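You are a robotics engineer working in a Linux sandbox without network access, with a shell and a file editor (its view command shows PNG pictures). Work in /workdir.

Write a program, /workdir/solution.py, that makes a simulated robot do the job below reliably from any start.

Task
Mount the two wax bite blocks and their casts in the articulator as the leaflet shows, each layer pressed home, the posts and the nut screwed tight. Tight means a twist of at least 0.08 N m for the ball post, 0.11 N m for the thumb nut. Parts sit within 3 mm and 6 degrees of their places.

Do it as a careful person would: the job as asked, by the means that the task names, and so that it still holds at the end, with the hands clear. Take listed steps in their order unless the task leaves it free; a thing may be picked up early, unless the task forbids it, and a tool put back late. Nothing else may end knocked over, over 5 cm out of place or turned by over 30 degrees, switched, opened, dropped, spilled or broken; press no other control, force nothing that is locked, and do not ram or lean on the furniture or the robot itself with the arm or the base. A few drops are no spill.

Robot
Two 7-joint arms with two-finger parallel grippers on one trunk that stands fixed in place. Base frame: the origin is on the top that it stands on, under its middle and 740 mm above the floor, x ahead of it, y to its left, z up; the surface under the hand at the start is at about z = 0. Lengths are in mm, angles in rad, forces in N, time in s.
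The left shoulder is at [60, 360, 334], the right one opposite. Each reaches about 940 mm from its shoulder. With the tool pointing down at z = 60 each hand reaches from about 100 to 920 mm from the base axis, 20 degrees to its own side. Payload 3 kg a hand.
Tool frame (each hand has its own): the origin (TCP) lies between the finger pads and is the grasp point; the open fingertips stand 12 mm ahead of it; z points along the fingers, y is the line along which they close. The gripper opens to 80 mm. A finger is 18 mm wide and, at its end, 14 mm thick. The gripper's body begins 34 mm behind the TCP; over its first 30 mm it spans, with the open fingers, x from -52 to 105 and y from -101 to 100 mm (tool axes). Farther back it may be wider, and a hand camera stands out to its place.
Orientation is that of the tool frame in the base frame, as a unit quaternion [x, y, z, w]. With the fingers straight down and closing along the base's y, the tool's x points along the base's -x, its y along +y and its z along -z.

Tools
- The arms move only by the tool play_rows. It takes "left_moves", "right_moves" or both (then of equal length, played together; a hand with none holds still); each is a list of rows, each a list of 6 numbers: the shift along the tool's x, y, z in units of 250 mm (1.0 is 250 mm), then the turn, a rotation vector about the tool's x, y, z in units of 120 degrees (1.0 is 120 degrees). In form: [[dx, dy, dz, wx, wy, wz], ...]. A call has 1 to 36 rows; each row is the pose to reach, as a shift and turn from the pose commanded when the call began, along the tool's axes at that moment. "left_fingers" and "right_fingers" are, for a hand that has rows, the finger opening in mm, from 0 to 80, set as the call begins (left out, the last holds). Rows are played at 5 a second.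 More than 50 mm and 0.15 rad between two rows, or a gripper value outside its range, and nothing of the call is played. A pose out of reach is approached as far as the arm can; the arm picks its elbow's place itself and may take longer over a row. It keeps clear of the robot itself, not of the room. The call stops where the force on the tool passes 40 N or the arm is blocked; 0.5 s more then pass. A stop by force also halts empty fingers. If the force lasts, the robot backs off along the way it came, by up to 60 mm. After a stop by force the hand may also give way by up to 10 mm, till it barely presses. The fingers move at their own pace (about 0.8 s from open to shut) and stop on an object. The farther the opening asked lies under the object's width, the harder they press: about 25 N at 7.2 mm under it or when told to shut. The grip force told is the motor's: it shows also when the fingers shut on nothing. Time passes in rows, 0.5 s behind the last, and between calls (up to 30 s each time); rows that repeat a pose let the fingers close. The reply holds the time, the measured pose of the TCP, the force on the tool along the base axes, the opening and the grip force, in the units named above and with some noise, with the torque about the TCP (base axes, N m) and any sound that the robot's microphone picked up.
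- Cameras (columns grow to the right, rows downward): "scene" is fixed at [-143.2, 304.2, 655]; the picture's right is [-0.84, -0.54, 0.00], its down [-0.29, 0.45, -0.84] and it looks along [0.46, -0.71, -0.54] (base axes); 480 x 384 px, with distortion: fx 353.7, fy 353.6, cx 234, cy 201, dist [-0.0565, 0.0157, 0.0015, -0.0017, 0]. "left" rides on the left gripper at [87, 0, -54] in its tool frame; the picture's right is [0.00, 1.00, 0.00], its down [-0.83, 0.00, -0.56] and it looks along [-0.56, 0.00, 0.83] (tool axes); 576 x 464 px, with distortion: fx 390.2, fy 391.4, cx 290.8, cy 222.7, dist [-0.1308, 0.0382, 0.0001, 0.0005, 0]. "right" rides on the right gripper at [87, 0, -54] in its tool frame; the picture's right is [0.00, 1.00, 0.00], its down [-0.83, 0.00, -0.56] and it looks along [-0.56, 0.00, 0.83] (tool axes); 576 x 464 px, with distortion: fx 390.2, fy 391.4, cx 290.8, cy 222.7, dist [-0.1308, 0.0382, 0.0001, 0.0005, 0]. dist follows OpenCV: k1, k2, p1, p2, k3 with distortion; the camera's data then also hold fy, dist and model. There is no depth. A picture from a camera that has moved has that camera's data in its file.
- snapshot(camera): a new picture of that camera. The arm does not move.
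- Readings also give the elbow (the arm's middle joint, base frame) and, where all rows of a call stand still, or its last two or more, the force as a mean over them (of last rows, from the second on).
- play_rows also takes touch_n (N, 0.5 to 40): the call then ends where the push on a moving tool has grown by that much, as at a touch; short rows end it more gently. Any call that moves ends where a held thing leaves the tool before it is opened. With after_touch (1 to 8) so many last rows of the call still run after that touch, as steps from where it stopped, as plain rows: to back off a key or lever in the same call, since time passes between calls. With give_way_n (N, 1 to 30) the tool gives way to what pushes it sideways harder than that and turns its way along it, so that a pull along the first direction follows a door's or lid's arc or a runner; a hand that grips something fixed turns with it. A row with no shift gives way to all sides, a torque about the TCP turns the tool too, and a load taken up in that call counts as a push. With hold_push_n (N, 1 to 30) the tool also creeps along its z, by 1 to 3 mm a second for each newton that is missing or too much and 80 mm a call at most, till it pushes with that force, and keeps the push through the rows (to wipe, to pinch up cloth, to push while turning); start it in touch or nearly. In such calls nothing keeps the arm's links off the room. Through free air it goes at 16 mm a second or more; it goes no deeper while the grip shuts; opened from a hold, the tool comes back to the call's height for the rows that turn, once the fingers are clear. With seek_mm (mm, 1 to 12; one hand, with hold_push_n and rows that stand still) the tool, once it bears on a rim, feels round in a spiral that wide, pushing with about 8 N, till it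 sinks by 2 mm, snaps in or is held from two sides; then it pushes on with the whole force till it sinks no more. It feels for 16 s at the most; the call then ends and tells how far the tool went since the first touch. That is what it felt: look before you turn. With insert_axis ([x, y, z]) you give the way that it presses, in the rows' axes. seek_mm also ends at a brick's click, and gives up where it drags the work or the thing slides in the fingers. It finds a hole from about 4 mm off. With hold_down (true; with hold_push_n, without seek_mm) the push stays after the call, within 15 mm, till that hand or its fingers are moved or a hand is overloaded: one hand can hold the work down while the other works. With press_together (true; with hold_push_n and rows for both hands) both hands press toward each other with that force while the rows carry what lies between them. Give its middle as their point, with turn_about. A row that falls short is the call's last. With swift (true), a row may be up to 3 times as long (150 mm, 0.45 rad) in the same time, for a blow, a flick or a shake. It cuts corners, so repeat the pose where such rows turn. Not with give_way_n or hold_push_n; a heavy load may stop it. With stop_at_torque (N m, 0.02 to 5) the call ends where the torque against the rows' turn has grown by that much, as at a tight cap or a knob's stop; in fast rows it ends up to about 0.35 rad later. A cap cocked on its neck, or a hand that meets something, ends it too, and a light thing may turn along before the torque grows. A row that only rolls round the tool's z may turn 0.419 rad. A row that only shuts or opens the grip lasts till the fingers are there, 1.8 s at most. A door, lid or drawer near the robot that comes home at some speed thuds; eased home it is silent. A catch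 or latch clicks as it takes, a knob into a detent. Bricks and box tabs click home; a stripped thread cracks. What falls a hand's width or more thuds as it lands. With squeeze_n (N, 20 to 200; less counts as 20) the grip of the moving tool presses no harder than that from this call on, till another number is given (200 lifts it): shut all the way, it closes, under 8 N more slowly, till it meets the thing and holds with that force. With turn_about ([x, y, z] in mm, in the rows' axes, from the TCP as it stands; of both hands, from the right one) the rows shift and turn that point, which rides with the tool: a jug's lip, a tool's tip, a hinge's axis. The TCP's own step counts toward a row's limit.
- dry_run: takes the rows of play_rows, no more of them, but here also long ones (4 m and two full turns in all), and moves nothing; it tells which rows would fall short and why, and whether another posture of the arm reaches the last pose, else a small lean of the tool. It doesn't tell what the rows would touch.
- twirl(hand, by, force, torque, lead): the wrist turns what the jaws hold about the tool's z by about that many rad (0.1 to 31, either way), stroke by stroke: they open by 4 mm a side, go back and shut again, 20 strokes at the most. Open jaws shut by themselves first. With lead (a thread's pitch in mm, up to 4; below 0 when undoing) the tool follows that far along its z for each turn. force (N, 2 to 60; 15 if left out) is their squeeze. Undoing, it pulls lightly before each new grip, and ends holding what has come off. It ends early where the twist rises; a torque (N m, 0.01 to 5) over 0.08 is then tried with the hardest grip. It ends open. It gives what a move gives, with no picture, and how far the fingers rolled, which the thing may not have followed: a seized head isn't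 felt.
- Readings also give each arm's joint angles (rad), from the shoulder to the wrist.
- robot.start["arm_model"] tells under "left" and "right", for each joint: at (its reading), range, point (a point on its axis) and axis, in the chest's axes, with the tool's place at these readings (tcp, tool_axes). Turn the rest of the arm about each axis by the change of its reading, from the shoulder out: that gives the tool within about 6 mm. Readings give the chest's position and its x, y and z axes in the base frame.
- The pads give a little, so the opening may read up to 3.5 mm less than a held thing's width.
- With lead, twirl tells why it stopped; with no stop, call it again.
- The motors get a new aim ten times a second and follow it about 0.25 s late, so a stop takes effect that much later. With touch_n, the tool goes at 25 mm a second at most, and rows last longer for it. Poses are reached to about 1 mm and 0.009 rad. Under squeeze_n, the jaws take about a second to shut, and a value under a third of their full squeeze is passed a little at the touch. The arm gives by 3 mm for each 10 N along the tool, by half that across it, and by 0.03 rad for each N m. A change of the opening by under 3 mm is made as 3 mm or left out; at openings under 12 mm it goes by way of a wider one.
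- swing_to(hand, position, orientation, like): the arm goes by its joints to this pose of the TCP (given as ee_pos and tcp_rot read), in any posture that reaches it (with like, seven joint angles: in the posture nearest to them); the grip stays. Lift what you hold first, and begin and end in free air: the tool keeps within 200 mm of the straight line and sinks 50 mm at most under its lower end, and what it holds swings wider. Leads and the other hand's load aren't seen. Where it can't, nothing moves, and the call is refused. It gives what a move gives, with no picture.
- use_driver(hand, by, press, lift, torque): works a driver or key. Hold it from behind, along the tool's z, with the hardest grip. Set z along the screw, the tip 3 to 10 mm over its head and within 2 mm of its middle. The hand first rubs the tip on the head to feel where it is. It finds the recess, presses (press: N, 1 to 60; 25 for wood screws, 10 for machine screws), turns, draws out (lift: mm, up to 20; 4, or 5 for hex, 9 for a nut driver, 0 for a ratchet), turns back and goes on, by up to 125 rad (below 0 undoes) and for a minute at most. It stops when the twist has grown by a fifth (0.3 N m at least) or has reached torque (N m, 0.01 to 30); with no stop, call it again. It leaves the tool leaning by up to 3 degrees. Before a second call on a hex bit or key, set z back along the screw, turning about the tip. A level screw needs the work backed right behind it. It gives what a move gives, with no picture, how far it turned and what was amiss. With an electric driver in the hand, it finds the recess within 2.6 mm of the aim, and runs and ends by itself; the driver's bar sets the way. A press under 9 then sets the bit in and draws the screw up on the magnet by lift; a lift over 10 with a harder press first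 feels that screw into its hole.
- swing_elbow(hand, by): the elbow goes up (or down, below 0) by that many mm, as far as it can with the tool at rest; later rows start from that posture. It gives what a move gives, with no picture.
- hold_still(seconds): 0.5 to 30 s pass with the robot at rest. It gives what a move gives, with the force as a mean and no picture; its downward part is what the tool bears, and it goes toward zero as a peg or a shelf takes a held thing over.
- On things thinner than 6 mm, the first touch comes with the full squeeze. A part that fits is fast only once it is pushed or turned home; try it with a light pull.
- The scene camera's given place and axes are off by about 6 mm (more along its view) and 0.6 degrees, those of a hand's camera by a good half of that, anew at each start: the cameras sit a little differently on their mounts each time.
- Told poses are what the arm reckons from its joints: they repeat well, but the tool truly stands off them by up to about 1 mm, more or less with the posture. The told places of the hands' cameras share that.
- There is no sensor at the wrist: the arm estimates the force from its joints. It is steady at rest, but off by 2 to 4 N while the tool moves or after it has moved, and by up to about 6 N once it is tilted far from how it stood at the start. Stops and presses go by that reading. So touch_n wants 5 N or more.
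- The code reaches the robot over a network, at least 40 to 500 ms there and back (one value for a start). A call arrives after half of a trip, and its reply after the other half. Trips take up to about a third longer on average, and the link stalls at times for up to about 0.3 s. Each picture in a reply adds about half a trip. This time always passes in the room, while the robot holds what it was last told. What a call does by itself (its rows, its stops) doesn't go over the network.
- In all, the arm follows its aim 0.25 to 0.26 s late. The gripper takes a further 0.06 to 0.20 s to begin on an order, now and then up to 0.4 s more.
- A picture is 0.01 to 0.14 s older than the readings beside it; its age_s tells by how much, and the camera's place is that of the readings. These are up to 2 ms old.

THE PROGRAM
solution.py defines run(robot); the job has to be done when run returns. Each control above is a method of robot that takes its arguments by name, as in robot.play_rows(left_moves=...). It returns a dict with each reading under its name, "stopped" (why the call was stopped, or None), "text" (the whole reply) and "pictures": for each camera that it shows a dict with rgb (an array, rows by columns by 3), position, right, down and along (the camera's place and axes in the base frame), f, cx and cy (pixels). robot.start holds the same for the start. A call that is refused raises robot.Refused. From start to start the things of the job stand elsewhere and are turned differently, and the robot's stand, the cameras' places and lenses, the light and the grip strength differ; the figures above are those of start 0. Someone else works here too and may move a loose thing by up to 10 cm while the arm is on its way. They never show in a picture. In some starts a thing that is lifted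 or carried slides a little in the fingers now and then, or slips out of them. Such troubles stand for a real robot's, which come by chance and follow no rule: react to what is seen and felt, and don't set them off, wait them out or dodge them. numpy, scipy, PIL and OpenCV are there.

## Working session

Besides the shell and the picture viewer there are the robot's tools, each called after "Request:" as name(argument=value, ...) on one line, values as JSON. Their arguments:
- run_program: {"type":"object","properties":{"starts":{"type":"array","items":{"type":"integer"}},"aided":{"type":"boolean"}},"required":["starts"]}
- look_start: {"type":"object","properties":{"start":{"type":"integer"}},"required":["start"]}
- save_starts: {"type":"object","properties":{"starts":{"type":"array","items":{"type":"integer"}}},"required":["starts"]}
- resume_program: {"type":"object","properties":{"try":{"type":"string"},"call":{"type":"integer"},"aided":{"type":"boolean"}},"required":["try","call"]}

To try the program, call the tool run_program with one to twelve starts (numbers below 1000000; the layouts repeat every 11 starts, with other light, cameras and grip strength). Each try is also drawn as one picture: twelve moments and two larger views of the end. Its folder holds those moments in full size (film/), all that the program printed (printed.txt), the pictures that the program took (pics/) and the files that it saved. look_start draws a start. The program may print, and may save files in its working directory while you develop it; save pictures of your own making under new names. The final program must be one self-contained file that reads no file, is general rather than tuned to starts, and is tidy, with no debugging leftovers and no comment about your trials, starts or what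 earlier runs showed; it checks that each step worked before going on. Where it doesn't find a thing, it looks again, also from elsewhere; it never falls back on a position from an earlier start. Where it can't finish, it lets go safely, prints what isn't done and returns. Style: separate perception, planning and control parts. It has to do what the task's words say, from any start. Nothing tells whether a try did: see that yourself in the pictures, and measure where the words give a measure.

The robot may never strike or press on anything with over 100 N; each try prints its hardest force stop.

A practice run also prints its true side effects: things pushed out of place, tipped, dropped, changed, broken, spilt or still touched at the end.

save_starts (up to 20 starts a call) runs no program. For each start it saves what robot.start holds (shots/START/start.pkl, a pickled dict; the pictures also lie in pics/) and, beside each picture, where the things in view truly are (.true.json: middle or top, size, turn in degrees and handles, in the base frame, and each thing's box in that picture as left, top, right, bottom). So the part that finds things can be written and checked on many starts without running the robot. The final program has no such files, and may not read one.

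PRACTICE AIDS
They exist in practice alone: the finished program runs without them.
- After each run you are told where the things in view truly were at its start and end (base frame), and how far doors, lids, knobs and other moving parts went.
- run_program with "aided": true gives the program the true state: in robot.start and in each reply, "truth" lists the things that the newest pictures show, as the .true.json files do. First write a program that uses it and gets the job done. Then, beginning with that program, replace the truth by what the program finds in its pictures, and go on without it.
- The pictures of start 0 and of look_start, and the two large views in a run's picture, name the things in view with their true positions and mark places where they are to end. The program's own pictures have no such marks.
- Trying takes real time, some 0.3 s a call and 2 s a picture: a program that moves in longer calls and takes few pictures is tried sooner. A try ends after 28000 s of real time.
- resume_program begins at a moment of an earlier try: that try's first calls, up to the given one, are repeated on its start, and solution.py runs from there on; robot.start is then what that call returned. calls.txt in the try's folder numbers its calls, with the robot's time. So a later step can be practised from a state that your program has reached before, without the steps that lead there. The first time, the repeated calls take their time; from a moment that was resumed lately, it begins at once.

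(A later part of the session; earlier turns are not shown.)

```bash
cd /workdir; cat src/50_control.py src/25_parts.py
```

```text
# ----------------------------------------------------------------------------------------------
# Control of one arm
# ----------------------------------------------------------------------------------------------

PITCH = 1.0


class Arm:
    def __init__(self, robot, side, sounds):
        self.robot, self.side, self.sounds = robot, side, sounds
        self.chain = Chain(robot.start, side)
        self.correction, self.mat = np.eye(4), None
        self.note(robot.start)

    def note(self, reply):
        side = self.side
        self.pose = pose_of(reply[f"{side}_ee_pos"], Rotation.from_quat(reply[f"{side}_tcp_rot"]).as_matrix())
        self.joints = np.array(reply[f"{side}_joint angles"])
        self.force, self.torque = np.array(reply[f"{side}_ft_force"]), np.array(reply[f"{side}_torque"])
        self.opening, self.gripping = reply[f"{side}_width"], reply[f"{side}_grasp_force"] > 5
        self.stopped, self.fell_short = reply.get("stopped"), "out of reach" in reply["text"]
        self.listen(reply)

    def listen(self, reply):
        self.sounds += re.findall(r"snap|pop|crack|thud", " ".join(re.findall(r"heard:.*", reply["text"])))
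        return reply

    def look(self):
        picture = self.listen(self.robot.snapshot(camera=self.side))["pictures"][self.side]
        return View(picture, self.correction, self.opening)

    def rows(self, targets, pace, spin_pace):
        """Rows that lead through the targets in steps of at most pace mm and spin_pace degrees."""
        poses = [self.pose]
        for target in targets:
            start = poses[-1]
            count = int(np.ceil(max(distance(start, target) / pace, angle(start, target) / spin_pace, 1e-6)))
            poses += [between(start, target, (index + 1) / count) for index in range(count)]
        steps = [inverse(self.pose) @ pose for pose in poses[1:]]
        return [[*map(float, step[:3, 3] / 250), *map(float, spin_of(step) / np.radians(120))] for step in steps]

    def play(self, rows, fingers=None, **options):
        options[f"{self.side}_moves"] = rows
        if fingers is not None:
            options[f"{self.side}_fingers"] = float(fingers)
        self.note(self.robot.play_rows(**options))

    def can_reach(self, *targets):
        reply = self.listen(self.robot.dry_run(**{f"{self.side}_moves": self.rows(targets, 1000, 80)}))
        return "fall short" not in reply["text"]

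    def glide(self, *targets, pace=20.0, spin_pace=7.0, rest=1, **options):
        """Move in straight lines; returns whether the arm ran to the end without a stop."""
        rows = self.rows(targets, pace, spin_pace)
        if len(rows) + rest > 36:
            return self.glide(*targets, pace=pace * 1.15, spin_pace=min(spin_pace * 1.15, 8.4), rest=rest, **options)
        self.play(rows + rows[-1:] * rest, **options)
        if self.fell_short and (distance(self.pose, targets[-1]) > 2 or angle(self.pose, targets[-1]) > 2):
            self.stopped = self.stopped or "out of reach"
        return not self.stopped

    def arrive(self, target, **options):
        """Move through free air and make sure that the tool is there."""
        self.glide(target, rest=2, **options)
        if not self.stopped and (distance(self.pose, target) > 0.3 or angle(self.pose, target) > 0.25):
            self.glide(target, rest=2)
        if self.stopped or distance(self.pose, target) > 2 or angle(self.pose, target) > 1.5:
            raise Setback(f"the {self.side} hand did not get where it should ({self.stopped or 'out of reach'})")

    def set_fingers(self, opening, **options):
        self.play([[0.0] * 6] * 4, opening, **options)

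    def swing(self, joints):
        """Go by the joints; where the robot refuses that, lead the tool along the same way."""
        tools = self.chain.forward(np.linspace(self.joints, joints, 9)[1:])[0]
        try:
            self.note(self.robot.swing_to(hand=self.side, position=tools[-1, :3, 3].tolist(), like=joints.tolist(),
                                          orientation=Rotation.from_matrix(tools[-1, :3, :3]).as_quat().tolist()))
        except self.robot.Refused:
            if not self.can_reach(*tools):
                raise Blocked(f"the {self.side} arm cannot get there") from None
            for pair in tools.reshape(-1, 2, 4, 4):
                if not self.glide(*pair):
                    break
        if self.stopped or distance(self.pose, tools[-1]) > 10:
            raise Setback(f"the {self.side} arm was stopped on its way")

    def creep(self, *targets, touch=9.0):
        """Move at a pace at which a touch does no harm; returns whether nothing was touched."""
        return self.glide(*targets, pace=5.0, spin_pace=4.0, rest=2, touch_n=touch)

    def open_to(self, opening):
        for _ in range(3):
            if abs(self.opening - opening) > 2:
                self.set_fingers(opening)

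    def grasp(self, squeeze):
        """Shut the fingers and wait until they stand still."""
        for _ in range(4):
            before = self.opening
            self.set_fingers(0, squeeze_n=squeeze)
            if abs(self.opening - before) < 0.4:
                break

    def press(self, limit, floor, step=1.2):
        """Push down step by step, giving way sideways, until the load reaches the limit, the tool is down at the
        floor or something is heard. Returns the load."""
        unloaded, drift, load, heard = self.force, np.zeros(2), np.zeros(3), len(self.sounds)
        for _ in range(30):
            aside = np.zeros(2)
            if load[2] > 3.5:
                drift += 0.05 * load[:2]
                aside = np.clip(drift + 0.1 * load[:2], -1, 1)
            self.glide(shift(*aside, -step) @ self.pose, rest=2)
            load = self.force - unloaded
            if self.stopped or load[2] >= limit or self.pose[2, 3] < floor or self.sounds[heard:]:
                break
        return load

    def seek(self, force):
        """Feel round on a rim until the load sinks into the hole below."""
        self.play([[0.0] * 6] * 3, hold_push_n=force, seek_mm=4, insert_axis=(-self.pose[2, :3]).tolist())

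    def twirl(self, degrees, squeeze, torque):
        """One screwing stroke, which ends with the fingers open; returns whether the torque was reached."""
        self.note(self.robot.twirl(hand=self.side, by=float(np.radians(degrees)), force=squeeze, torque=torque, lead=PITCH))
        return "torque asked" in (self.stopped or "")

    def ease(self, load):
        """Take a load off the tool."""
        self.glide(shift(*load / 3.3) @ self.pose, pace=2.0)


# ----------------------------------------------------------------------------------------------
# The leaflet: what goes where, and where each part may be held
# ----------------------------------------------------------------------------------------------

@dataclass(frozen=True)
class Grip:
    """Where the pads meet a part: their middle (x, y), the height of their tips, and the turns about the
    part's z at which they may close (0 closes along y). A rough grip serves to carry but not to mount."""
    point: tuple
    turns: tuple
    width: float
    opening: float
    cost: float = 0.0
    rough: bool = False
    aside: float = 0.0

    def pose(self, yaw, tilt, roll=0.0):
        """The tool in the part's frame; a positive tilt raises the camera's side of the hand."""
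        reach = 9 * (np.cos(np.radians(tilt)) + abs(np.sin(np.radians(tilt))))
        middle = shift(*self.point) @ turn("z", yaw) @ shift(self.aside * np.sign(tilt), 0, reach)
        return middle @ turn("x", roll) @ turn("y", tilt) @ DOWN @ shift(z=-PAD_CENTRE)


def both_sides(point, yaw, *rest):
    """A grip and its mirror image."""
    return tuple(Grip((side * point[0], *point[1:]), (side * yaw, side * yaw + 180), *rest) for side in (1, -1))


@dataclass(frozen=True, eq=False)
class Part:
    """The seat is the part's pose in the base's frame; from lead_in above it on, the part may meet what guides it,
    and it goes down with the given force. The push is where the fingertips can press on it. A part either snaps
    home, or is screwed down its thread's length up to a torque, or just rests."""
    name: str
    kind: str
    seat: np.ndarray
    grips: tuple
    push: Grip = None
    snaps: bool = True
    thread: float = 0.0
    torque: float = 0.0
    lead_in: float = 6.0
    force: float = 20.0
    squeeze: float = 200.0
    rolls: tuple = (0,)

    @property
    def mesh(self):
        return MESHES[self.kind]

    @property
    def round(self):
        return self.kind in ROUND


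ROUND = ("post", "incisal table", "thumb nut", "incisal pin")
ACROSS, ALONG, ALL_ROUND = (90, 270), (0, 180), tuple(range(0, 360, 10))
PLATE_GRIPS = (Grip((0, 0, 4), ACROSS, 69.7, 80, 0.2), Grip((0, 0, 4), ALONG, 57.6, 70),
               *both_sides((0, 0, 4), 35, 68.5, 80, 1.0), *both_sides((0, 0, 4), 60, 72, 80, 1.0),
               Grip((0, 0, 4), ACROSS, 69.7, 80, 0.9, aside=7), Grip((0, 0, 4), ALONG, 57.6, 70, 0.7, aside=7))
BASE = Part("articulator base", "base", np.eye(4), (Grip((0, -46, 3.5), ACROSS, 71, 80),))
RACK = Part("post holder", "rack", np.eye(4), ())
LEAFLET = (
    Part("white-topped plate", "white plate", shift(z=13), PLATE_GRIPS,
         Grip((0, 0, 20), ACROSS, 0, 14)),
    Part("horseshoe cast", "horseshoe cast", shift(z=33), (Grip((0, 6, 5), ACROSS, 70, 80),),
         Grip((0, 0, 27), ACROSS, 0, 28)),
    Part("horseshoe bite block", "horseshoe block", shift(0, -7.8, 54.0), both_sides((20.8, 12, 10), 75, 10, 24),
         Grip((0, 5, 20.5), ACROSS, 0, 26)),
    Part("palate bite block", "palate block", shift(0, -7.8, 74.0),
         (Grip((0, 10, 4), ACROSS, 62, 74), Grip((0, 1, 4), ALONG, 51, 66, 0.5),
          Grip((0, 17, 7), ACROSS, 63, 76, 0.7, True), *both_sides((5.9, 8.5, 4), 124, 65, 78, 1.0, True)),
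         Grip((0, 5, 20.3), ACROSS, 0, 26), squeeze=20),
    Part("keyed cast", "keyed cast", shift(z=87.3),
         (Grip((0, 7, 8), ACROSS, 66, 78), Grip((0, -1, 8), ALONG, 58.5, 72), *both_sides((1.5, 4.5, 8), 125, 68, 80, 1.0)),
         Grip((0, 0, 21.3), ACROSS, 0, 14)),
    Part("blue-topped plate", "blue plate", shift(z=108.5), PLATE_GRIPS,
         Grip((0, 0, 20.2), ACROSS, 0, 42)),
    *(Part(f"{name} ball post", "post", shift(*stud, 13), (Grip((0, 0, 79), ALL_ROUND, 18, 36),),
           snaps=False, thread=3, torque=0.125, lead_in=10, force=5) for name, stud in zip(("first", "second"), STUDS)),
    Part("incisal table", "incisal table", shift(*PEG, 13),
         (Grip((0, 0, 3), ALL_ROUND, 31.5, 44), Grip((0, 0, 3), ALL_ROUND, 31.5, 44, 0.3, aside=4)),
         Grip((0, 0, 13), ALL_ROUND, 0, 0), force=28),
    Part("top arm", "top arm", shift(z=119.5), (Grip((0, 24, 10.5), ACROSS, 32, 48),),
         snaps=False, lead_in=17.5, force=6, rolls=(0, -7, 7)),
    Part("thumb nut", "thumb nut", shift(z=136.5), (Grip((0, 0, 5.5), ALL_ROUND, 26, 40),),
         snaps=False, thread=5.5, torque=0.165, lead_in=10, force=5),
    Part("incisal pin", "incisal pin", shift(*PEG, 26), (Grip((0, 0, 114), ALL_ROUND, 14, 34),),
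         snaps=False, lead_in=111, force=3),
)
TABLE, TOP_ARM, NUT, PIN = LEAFLET[-4:]
RACK_HOLES = {"post": (-55, 0, 55), "incisal pin": (-55, 55)}
KEY_MARKS = {"white plate": Mesh(*keys(20)), "blue plate": Mesh(*keys(20.2, [(0, 18)]))}


def without(things, part):
    return {other: pose for other, pose in things.items() if other is not part}


def seat_of(part, things):
    return things[BASE] @ part.seat


def on_articulator(part, things):
    return distance(things[part], seat_of(part, things)) < 14


def rack_holes(part, things):
    """The poses in which a post or the pin can stand in the rack."""
    return [things[RACK] @ shift(0, y, 6) for y in RACK_HOLES.get(part.kind, ())]


def rack_hole_at(part, pose, things):
    return next((hole for hole in rack_holes(part, things) if distance(hole, pose) < 15), None)


def off_seat(part, things):
    return inverse(seat_of(part, things)) @ things[part]


def seated(part, things, rise=0.0):
    """Whether the part is in its place, or no more than so much above it."""
    off = off_seat(part, things)
    return (np.hypot(*off[:2, 3]) < 2.5 and -3 < off[2, 3] < 2.5 + rise and lean_of(off) < 4
            and (part.round or abs(yaw_of(off)) < 4))


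def before(part):
    """The base and what stands on it when it is the part's turn."""
    return [BASE, *LEAFLET[:LEAFLET.index(part)]] if part in LEAFLET else [BASE]


def assembled(part, things):
    """The things as they will stand when it is the part's turn."""
    return {**things, **{other: seat_of(other, things) for other in before(part)}}


class Setback(Exception):
    """A step did not go as planned."""


class Blocked(Setback):
    """An arm cannot get to a pose."""


class NotFound(Setback):
    """The pictures do not show a thing."""
```

```bash
cd /workdir; cat src/40_planning.py
```

```text
# ----------------------------------------------------------------------------------------------
# Planning: postures, clearance, routes and the choice of a grip
# ----------------------------------------------------------------------------------------------

TIGHT, ROOMY, HOVER = 3.0, 24.0, 50.0


class Chain:
    """Kinematics of one arm. The methods work on many postures at once."""

    SWIVELS = (0.0, 0.5, -0.5, 1.0, -1.0)

    def __init__(self, start, side):
        model = start["arm_model"][side]
        chest = pose_of(start["chest position"], np.array(start["chest axes"]).T)
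        self.rest, self.limits = np.array(model["at"]), np.array(model["range"])
        self.points, self.axes = apply(chest, model["point"]), unit(np.array(model["axis"]) @ chest[:3, :3].T)
        self.tool = chest @ pose_of(model["tcp"], Rotation.from_matrix(np.array(model["tool_axes"]).T).as_matrix())
        self.shoulder = self.points[1]
        ahead = self.forward([0, 0, 0, 2, 0, 1.1, 0])[0][0, :3, 3] - self.shoulder
        self.facing = np.arctan2(ahead[1], ahead[0])

    def forward(self, joints):
        """Tool poses, and a point on and the direction of each joint's axis."""
        change = np.atleast_2d(joints) - self.rest
        frame, points, axes = np.tile(np.eye(4), (len(change), 1, 1)), [], []
        for point, axis, angles in zip(self.points, self.axes, change.T):
            points.append(frame[:, :3, :3] @ point + frame[:, :3, 3])
            axes.append(frame[:, :3, :3] @ axis)
            link = np.tile(np.eye(4), (len(change), 1, 1))
            link[:, :3, :3] = Rotation.from_rotvec(np.outer(angles, axis)).as_matrix()
            link[:, :3, 3] = point - link[:, :3, :3] @ point
            frame = frame @ link
        return frame @ self.tool, np.stack(points, 1), np.stack(axes, 1)

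    def solve(self, tools, joints):
        """Postures near the given ones, with the third joint kept, and the strain of each (infinite if unsolved)."""
        tools, joints = np.reshape(tools, (-1, 4, 4)), np.array(joints, float, ndmin=2)
        low, high = self.limits[:, 0] + 0.02, self.limits[:, 1] - 0.02
        for _ in range(22):
            reached, points, axes = self.forward(joints)
            twist = Rotation.from_matrix(tools[:, :3, :3] @ reached[:, :3, :3].transpose(0, 2, 1)).as_rotvec()
            error = np.c_[(tools - reached)[:, :3, 3] / 300, twist]
            if np.abs(error).max() < 1e-4:
                break
            slopes = np.dstack([np.cross(axes, reached[:, None, :3, 3] - points) / 300, axes])
            slopes[:, 2] = 0
            normal = slopes.transpose(0, 2, 1) @ slopes + 1e-3 * np.eye(6)
            step = (slopes @ np.linalg.solve(normal, error[..., None]))[..., 0]
            joints = np.clip(joints + step / np.maximum(1, 2.5 * np.abs(step).max(1, keepdims=True)), low, high)
        return joints, np.where(np.abs(error).max(1) < 1e-3, self.strain(joints), np.inf)

    def strain(self, joints):
        """Cost of being near a joint's limit, near full stretch or twisted."""
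        slack = np.minimum(joints - self.limits[:, 0], self.limits[:, 1] - joints)
        slack[:, 3] = np.minimum(slack[:, 3], (joints[:, 3] - 0.5) / 2)
        cramp = np.maximum(0, 1 - slack / (0.3, 0.3, 0.3, 0.2, 0.3, 0.3, 0.4))
        return 3 * (cramp ** 2).sum(1) + np.abs(joints[:, 2]) + 0.2 * np.abs(joints[:, 4])

    def postures(self, *stages):
        """For each tool pose of the first stage, the easiest posture from which the later stages are in reach."""
        stages = [np.repeat(np.reshape(stage, (-1, 4, 4)), len(self.SWIVELS), 0) for stage in stages]
        tools = stages[0]
        wrists = tools[:, :3, 3] - 200 * tools[:, :3, 2] - self.shoulder
        joints = np.tile([0, 0, 0, 2.2, 0, 0.95, 0], (len(tools), 1))
        joints[:, 2] = np.tile(self.SWIVELS, len(tools) // len(self.SWIVELS))
        joints[:, 0] = (np.arctan2(wrists[:, 1], wrists[:, 0]) - self.facing) * np.sign(self.axes[0, 2]) - joints[:, 2]
        guess, _, axes = self.forward(joints)
        roll = np.arctan2((np.cross(guess[:, :3, 1], tools[:, :3, 1]) * axes[:, 6]).sum(1),
                          (guess[:, :3, 1] * tools[:, :3, 1]).sum(1))
        middle = self.limits[6].mean()
        joints[:, 6] = middle + np.radians(wrap(np.degrees(roll - middle)))
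        joints, strain = self.solve(tools, joints)
        later = joints.copy()
        for stage in stages[1:]:
            fit = np.isfinite(strain)
            if fit.any():
                later[fit], more = self.solve(stage[fit], later[fit])
                strain[fit] = np.maximum(strain[fit], more)
        strain = strain.reshape(-1, len(self.SWIVELS))
        best = strain.argmin(1) + np.arange(len(strain)) * len(self.SWIVELS)
        return joints[best], strain.min(1)

    def column(self):
        """Balls (x, y, z, radius) that fill the room which the robot keeps free round this arm's pedestal."""
        return np.c_[np.linspace(self.shoulder * (1, 1, 0), self.shoulder, 12), np.full(12, 101)]

    def links(self, joints):
        """Balls that fill the shoulder and upper arm, and balls that fill the forearm and, last, the wrist."""
        tool, (_, shoulder, bend, elbow, _, wrist, hand), axes = (item[0] for item in self.forward(joints))
        upper = np.vstack([np.linspace(shoulder - 60 * axes[1], shoulder + 60 * axes[1], 3), np.linspace(shoulder, bend, 6)])
        lower = np.vstack([np.linspace(elbow, wrist, 7), wrist + 65 * axes[5], hand - 85 * tool[:3, 2], hand - 125 * tool[:3, 2]])
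        return np.c_[upper, np.full(len(upper), 60)], np.c_[lower, np.full(len(lower), 50)]

    def bulk(self, joints):
        """Balls that fill the whole arm with its hand, and a margin."""
        hand = apply(self.forward(joints)[0][0], [(0, -70, -70), (0, 70, -70), (70, 0, -70), (0, 0, -25)])
        return joined([*self.links(joints), np.c_[hand, np.full(len(hand), 50)]]) + (0, 0, 0, 20)


def box_gap(boxes, pose, balls):
    """Smallest distance, up to ROOMY, between (low, high) boxes in a frame and (x, y, z, radius) balls."""
    local, reach = apply(inverse(pose), balls[:, :3]), balls[:, 3:] + ROOMY
    near = ((local > boxes[:, 0].min(0) - reach) & (local < boxes[:, 1].max(0) + reach)).all(1)
    beyond = np.maximum(boxes[:, 0] - local[near, None], local[near, None] - boxes[:, 1])
    gaps = np.linalg.norm(np.maximum(beyond, 0), axis=2) + np.minimum(beyond.max(2), 0)
    return float((gaps - balls[near, 3:]).min(initial=ROOMY))


def ball_gap(first, second):
    return float((cdist(first[:, :3], second[:, :3]) - first[:, 3:] - second[:, 3]).min(initial=np.inf))


def lowest(boxes, pose):
    return float((boxes * pose[2, :3]).min(1).sum(1).min() + pose[2, 3])


def crowding(gap):
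    return np.where(gap > TIGHT, 5 * np.maximum(0, 1 - gap / ROOMY) ** 2, np.inf)


class Space:
    """What one arm has to keep clear of. Friends are things whose place is well known and that the fingers may touch."""

    def __init__(self, chain, partner, partner_joints, fixtures, things, friends=()):
        self.chain = chain
        balls = {part: placed_balls(part.mesh, pose) for part, pose in things.items()}
        self.friends = joined(balls[part] for part in balls if part in friends)
        self.strangers = joined([fixtures, *(balls[part] for part in balls if part not in friends)])
        self.room = joined([self.friends, self.strangers])
        self.columns = joined([chain.column(), partner.column()])
        self.body = joined([self.columns, partner.bulk(partner_joints)])
        self.tall = joined([self.room[self.room[:, 2] + self.room[:, 3] > 50], partner.bulk(partner_joints)])

    def body_gap(self, tool):
        return min(box_gap(PALM_BOXES, tool, self.body), box_gap(CAMERA_BOXES, tool, self.body) + 9)

    def hand_gap(self, tool, opening):
        known = min(lowest(HAND_BOXES, tool), box_gap(HAND_BOXES, tool, self.friends), self.body_gap(tool))
        return min(max(known, 2 * known - TIGHT), box_gap(HAND_BOXES, tool, self.strangers),
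                   2 * box_gap(finger_boxes(opening), tool, self.strangers))

    def arm_gap(self, joints):
        upper, lower = self.chain.links(joints)
        return min(ball_gap(np.vstack([upper, lower]), self.tall), ball_gap(lower[-4:], self.columns), lower[:, 2].min() - 50)

    def carry_gap(self, tool, opening, load):
        """The room round hand and load; load is None or (mesh, its pose in the tool)."""
        shapes = [(gripper_boxes(opening), tool)]
        if load:
            shapes.append((np.array([(load[0].points.min(0), load[0].points.max(0))]), tool @ load[1]))
        return min(min(lowest(*shape), box_gap(*shape, self.room), box_gap(*shape, self.body)) for shape in shapes)

    def way_gap(self, joints, opening, load):
        return min(self.arm_gap(joints) + 4, self.carry_gap(self.chain.forward(joints)[0][0], opening, load))

    def stances(self, tools, opening, rise):
        """Cost (infinite if impossible) of working at each tool pose, and the posture so much above it."""
        tools, gaps = np.reshape(tools, (-1, 4, 4)), []
        for tool in tools:
            gap = self.hand_gap(tool, opening)
            for z in np.linspace(rise, 0, 2 + int(rise / 40), endpoint=False) if gap > TIGHT else ():
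                gap = min(gap, self.hand_gap(shift(z=z) @ tool, opening))
            gaps.append(gap)
        gaps, costs, joints = np.array(gaps), np.full(len(tools), np.inf), np.zeros((len(tools), 7))
        clear = gaps > TIGHT
        if clear.any():
            joints[clear], costs[clear] = self.chain.postures(*(shift(z=z) @ tools[clear] for z in (rise, rise / 2, 0)))
            reached = np.flatnonzero(np.isfinite(costs))
            for index, low in zip(reached, self.chain.solve(tools[reached], joints[reached])[0] if len(reached) else ()):
                gaps[index] = min(gaps[index], self.arm_gap(joints[index]), self.arm_gap(low))
        return costs + crowding(gaps), joints

    def way_up(self, joints, height, aside, opening, load):
        """A posture with room round the tool, at this height or above and about so far aside, that is reached in a
        straight line; or None."""
        tool = self.chain.forward(joints)[0][0]
        least = min(self.way_gap(joints, opening, load) - 2, 10)
        top = shift(*aside) @ (at_height(tool, height) if tool[2, 3] < height - 10 else tool)
        offsets = [(0, 0), *(reach * spin((0, 0, np.radians(yaw)))[:2, 0] for reach in (25, 60, 120) for yaw in range(0, 360, 45))]
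        offsets.sort(key=lambda offset: np.hypot(*offset) / 12 - self.carry_gap(shift(*offset) @ top, opening, load))
        for offset in offsets:
            end = shift(*offset) @ top
            tools = [between(tool, end, share) for share in np.linspace(0, 1, int(distance(tool, end) / 15) + 2)[1:]]
            found, strain = self.chain.solve(tools, np.tile(joints, (len(tools), 1)))
            if np.isfinite(strain).all() and all(self.way_gap(posture, opening, load) > least for posture in found):
                return found[-1]
        return None

    def route(self, start, goal, opening, load=None):
        """Two postures: rise from the start to the first, swing to the second and sink to the goal. None if there is no way."""
        best, room = None, 12.0
        for aside, height in itertools.product(((0, 0), (60, 0), (0, 60), (0, -60)), (0, 110, 150, 200, 260, 330, 420)):
            ends = [self.way_up(joints, height, aside, opening, load) for joints in (start, goal)]
            if ends[0] is not None and ends[1] is not None:
                steps = np.linspace(*ends, int(np.abs(ends[1] - ends[0]).max() / 0.04) + 3)
                gap = min(self.way_gap(joints, opening, load) for joints in steps)
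                if gap > room:
                    best, room = ends, gap
            if room > ROOMY - 3 or (best and height > 400):
                break
        return best


@dataclass(frozen=True)
class Hold:
    """One way for one hand to hold a part."""
    side: str
    grip: Grip
    yaw: float
    tilt: float
    roll: float = 0.0

    @property
    def pose(self):
        return self.grip.pose(self.yaw, self.tilt, self.roll)

    @property
    def cost(self):
        return self.grip.cost + abs(self.tilt) / 50 + abs(self.roll) / 5


@dataclass
class Move:
    """Take a part in one hold and bring it to the goal in the other; they differ in yaw only for round parts."""
    part: Part
    cost: float = np.inf
    take: Hold = None
    put: Hold = None
    goal: np.ndarray = None


def cheapest(part, moves):
    return min(moves, key=lambda move: move.cost, default=Move(part))


class Planner:
    """Chooses holds, resting places and a place for the base. Things are given as {part: pose}."""

    TILTS = (0, -7, -14, -20, -26, 10, 18, 26, 33, 40, 47)
    EASY = 4.0

    def __init__(self, chains, bench):
        self.chains, self.bench, self.banned = chains, bench, set()
        self.parks = {side: chain.postures(shift(280, chain.shoulder[1], 700) @ DOWN)[0][0] for side, chain in chains.items()}

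    def space(self, side, things, friends=()):
        """The space of one arm while the other is parked."""
        other = next(name for name in self.chains if name != side)
        return Space(self.chains[side], self.chains[other], self.parks[other], self.bench.fixtures, things, friends)

    @contextlib.contextmanager
    def trying(self, part, hold):
        """If the arm turns out to be blocked in this hold, neither it nor one much like it is chosen again."""
        try:
            yield
        except Blocked:
            self.banned |= {(part, replace(hold, yaw=(hold.yaw + step) % 360)) for step in (-10, 0, 10)}
            raise

    def holds(self, part, grips, rolls=(0,)):
        holds = (Hold(side, grip, yaw % 360, tilt, roll) for side in self.chains for grip in grips for yaw in grip.turns
                 for tilt in self.TILTS for roll in rolls if not (grip.aside and abs(tilt) < 18))
        return [hold for hold in holds if (part, hold) not in self.banned]

    def rate(self, holds, pose, things, friends, rise):
        """Costs of those holds that are possible on a part at this pose."""
        costs, spaces = {}, {side: self.space(side, things, friends) for side in {hold.side for hold in holds}}
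        for (side, grip), group in itertools.groupby(holds, lambda hold: (hold.side, hold.grip)):
            group = list(group)
            found = spaces[side].stances([pose @ hold.pose for hold in group], grip.opening, rise)[0]
            costs.update({hold: cost for hold, cost in zip(group, found) if np.isfinite(cost)})
        return costs

    def takes(self, part, things, holds=None):
        holds = holds or self.holds(part, part.grips, part.rolls)
        friends = [part, *(before(part) if on_articulator(part, things) else ())]
        costs = self.rate(holds, things[part], things, friends, lift_height(part, things))
        return {hold: cost + hold.cost for hold, cost in costs.items()}

    def puts(self, part, things):
        """Costs of the holds with which the part can be brought to its seat."""
        holds = self.holds(part, [grip for grip in part.grips if not grip.rough])
        return self.rate(holds, seat_of(part, things), without(things, part), before(part), approach_height(part))

    def turning(self, part, things):
        """The easiest upright hold on a screw that stands on its stud, and the stroke for which there is room; or None."""
        holds = [hold for hold in self.holds(part, part.grips) if not hold.tilt]
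        costs = self.rate(holds, seat_of(part, things), without(things, part), before(part), HOVER)
        strokes = {(hold, stroke): 60 / stroke + max(costs.get(replace(hold, yaw=(hold.yaw - step) % 360), np.inf)
                                                     for step in range(0, stroke + 1, 10))
                   for hold in costs for stroke in (30, 60, 80)}
        return min((way for way in strokes if np.isfinite(strokes[way])), key=strokes.get, default=None)

    def push(self, part, things):
        """The easiest way to set the fingertips on top of a layer, or None."""
        friends = [BASE, *(other for other in LEAFLET if on_articulator(other, things))]
        costs = self.rate(self.holds(part, [part.push]), things[part], things, friends, HOVER)
        return min(costs, key=lambda hold: costs[hold] + hold.cost, default=None)

    @staticmethod
    def pair(part, takes, puts, goal):
        """The cheapest move that these takes and puts allow."""
        def key(hold):
            return replace(hold, yaw=0) if part.round else hold
        best = {key(hold): hold for hold in sorted(puts, key=puts.get, reverse=True)}
        return cheapest(part, (Move(part, cost + puts[best[key(hold)]], hold, best[key(hold)], goal)
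                               for hold, cost in takes.items() if key(hold) in best))

    def relay(self, part, things, later, fits=lambda spot: True):
        """A move to a fitting spot from where the part is easy to mount when the things stand as they will later."""
        takes, puts, best = self.takes(part, things), self.puts(part, later), Move(part)
        if not takes or not puts or part.kind in RACK_HOLES:
            return best
        onwards = {hold: cost + hold.cost for hold, cost in puts.items()}
        firsts, seconds = varied(takes, 5 if part.round else 10), varied(onwards, 5 if part.round else 40)
        least = min(takes.values()) + min(onwards.values())
        if part.round:
            firsts, seconds = ([replace(hold, yaw=(hold.yaw + step) % 360) for hold in holds for step in range(0, 360, 60)]
                               for holds in (firsts, seconds))
        for tried, spot in enumerate(filter(fits, self.bench.free_spots(part, things, later))):
            move = self.pair(part, takes, self.rate(firsts, spot, {**things, part: spot}, [part], HOVER), spot)
            if move.cost < best.cost:
                onward = self.pair(part, self.takes(part, {**later, part: spot}, seconds), puts, spot)
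                best = cheapest(part, [best, replace(move, cost=move.cost + onward.cost)])
            if best.cost < least + 0.5 + tried / 8:
                break
        return best

    def unblock(self, part, things, worth):
        """A move that takes a loose neighbour out of the hand's way to the part, if all that costs less than worth."""
        loose = [other for other in LEAFLET[LEAFLET.index(part) + 1:] if other.kind not in RACK_HOLES]

        def clear(hold, other, pose):
            return box_gap(gripper_boxes(hold.grip.opening), things[part] @ hold.pose, placed_balls(other.mesh, pose)) > 12

        takes = self.takes(part, {thing: pose for thing, pose in things.items() if thing not in loose})
        ways = [(cost + 2 * len(blockers), hold, blockers) for hold, cost in takes.items()
                for blockers in [[other for other in loose if not clear(hold, other, things[other])]] if blockers]
        for cost, hold, blockers in sorted(ways, key=lambda way: way[0])[:5]:
            for other in blockers if cost < worth else ():
                move = self.relay(other, things, assembled(other, things), functools.partial(clear, hold, other))
                if move.cost < worth + self.EASY:
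                    return move
        return Move(part)

    def set_free(self, part, things):
        """A move that takes away a later part which mounting this one would shut in."""
        after = {**things, part: seat_of(part, things)}
        for other in LEAFLET[LEAFLET.index(part) + 1:]:
            if other.round or distance(things[other], things[BASE]) > 200:
                continue
            then = min(self.takes(other, after).values(), default=np.inf)
            if then > self.EASY - 1 and min(self.takes(other, things).values(), default=np.inf) < then - 1:
                move = self.relay(other, things, assembled(other, things))
                if move.take:
                    return move
        return Move(part)

    def towards_mounting(self, part, things):
        """The next move: of the part to its seat, or of any part to a spot where that makes things easier."""
        early = self.set_free(part, things)
        if early.take:
            return early
        takes = self.takes(part, things)
        move = self.pair(part, takes, self.puts(part, things), seat_of(part, things))
        if move.cost > self.EASY:
            clearing = self.unblock(part, things, min(takes.values(), default=np.inf) - 0.5)
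            if clearing.take:
                return clearing
            detour = self.relay(part, things, things)
            move = detour if detour.cost + 1.0 < move.cost else move
        return move

    def screwing_strain(self, bases):
        """For each pose of the base, how hard it is to hold its screws from straight above."""
        tools = np.array([[[base @ part.seat @ part.grips[0].pose(yaw, 0) for yaw in ALONG]
                           for part in LEAFLET if part.torque] for base in bases])
        strains = [chain.postures(above(tools, HOVER), tools)[1].reshape(tools.shape[:3]) for chain in self.chains.values()]
        return np.min(strains, (0, 3)).sum(1)

    def towards_room(self, things):
        """If the base stands too near an arm for screwing: a drag of it, or a move of what lies in the way of that."""
        base = things[BASE]
        if self.screwing_strain([base])[0] < 2:
            return Move(BASE)
        goals = [base @ shift(x, y) @ turn("z", yaw) for x in range(-30, 31, 10) for y in range(40, 141, 20) for yaw in (-10, 0, 10)]
        others = {part: placed_balls(part.mesh, pose) for part, pose in without(things, BASE).items()}
        fixtures, ways = self.bench.fixtures[np.linalg.norm(self.bench.fixtures[:, :3] - base[:3, 3], axis=1) < 330], []
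        for goal, strain in zip(goals, self.screwing_strain(goals)):
            swept = joined(placed_balls(BASE.mesh, between(base, goal, share))[::3] for share in (0.25, 0.5, 0.75, 1))
            if np.isfinite(strain) and ball_gap(swept, fixtures) > 50:
                gaps = {part: ball_gap(swept, balls) for part, balls in others.items()}
                tight = sum(2.0 if gap < 10 else float(crowding(gap)) for gap in gaps.values())
                ways.append((strain + tight + distance(base, goal) / 200, goal, [part for part in gaps if gaps[part] < 10]))
        for _, goal, blockers in sorted(ways, key=lambda way: way[0])[:8]:
            moved = {**things, BASE: goal}
            move = (self.relay(blockers[0], things, assembled(blockers[0], moved)) if blockers else
                    self.pair(BASE, self.takes(BASE, things), self.takes(BASE, moved), goal))
            if move.take:
                return move
        return Move(BASE)


def varied(costs, count):
    """The cheapest holds, one of each hand, grip, direction and kind of tilt."""
    best = {(hold.side, hold.grip, hold.yaw // 45, round(hold.tilt / 22)): hold for hold in sorted(costs, key=costs.get, reverse=True)}
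    return sorted(best.values(), key=costs.get)[:count]


def approach_height(part):
    """From how high above its seat a part has to come straight down."""
    return part.lead_in + 30


def lift_height(part, things):
    return approach_height(part) if on_articulator(part, things) else HOVER
```

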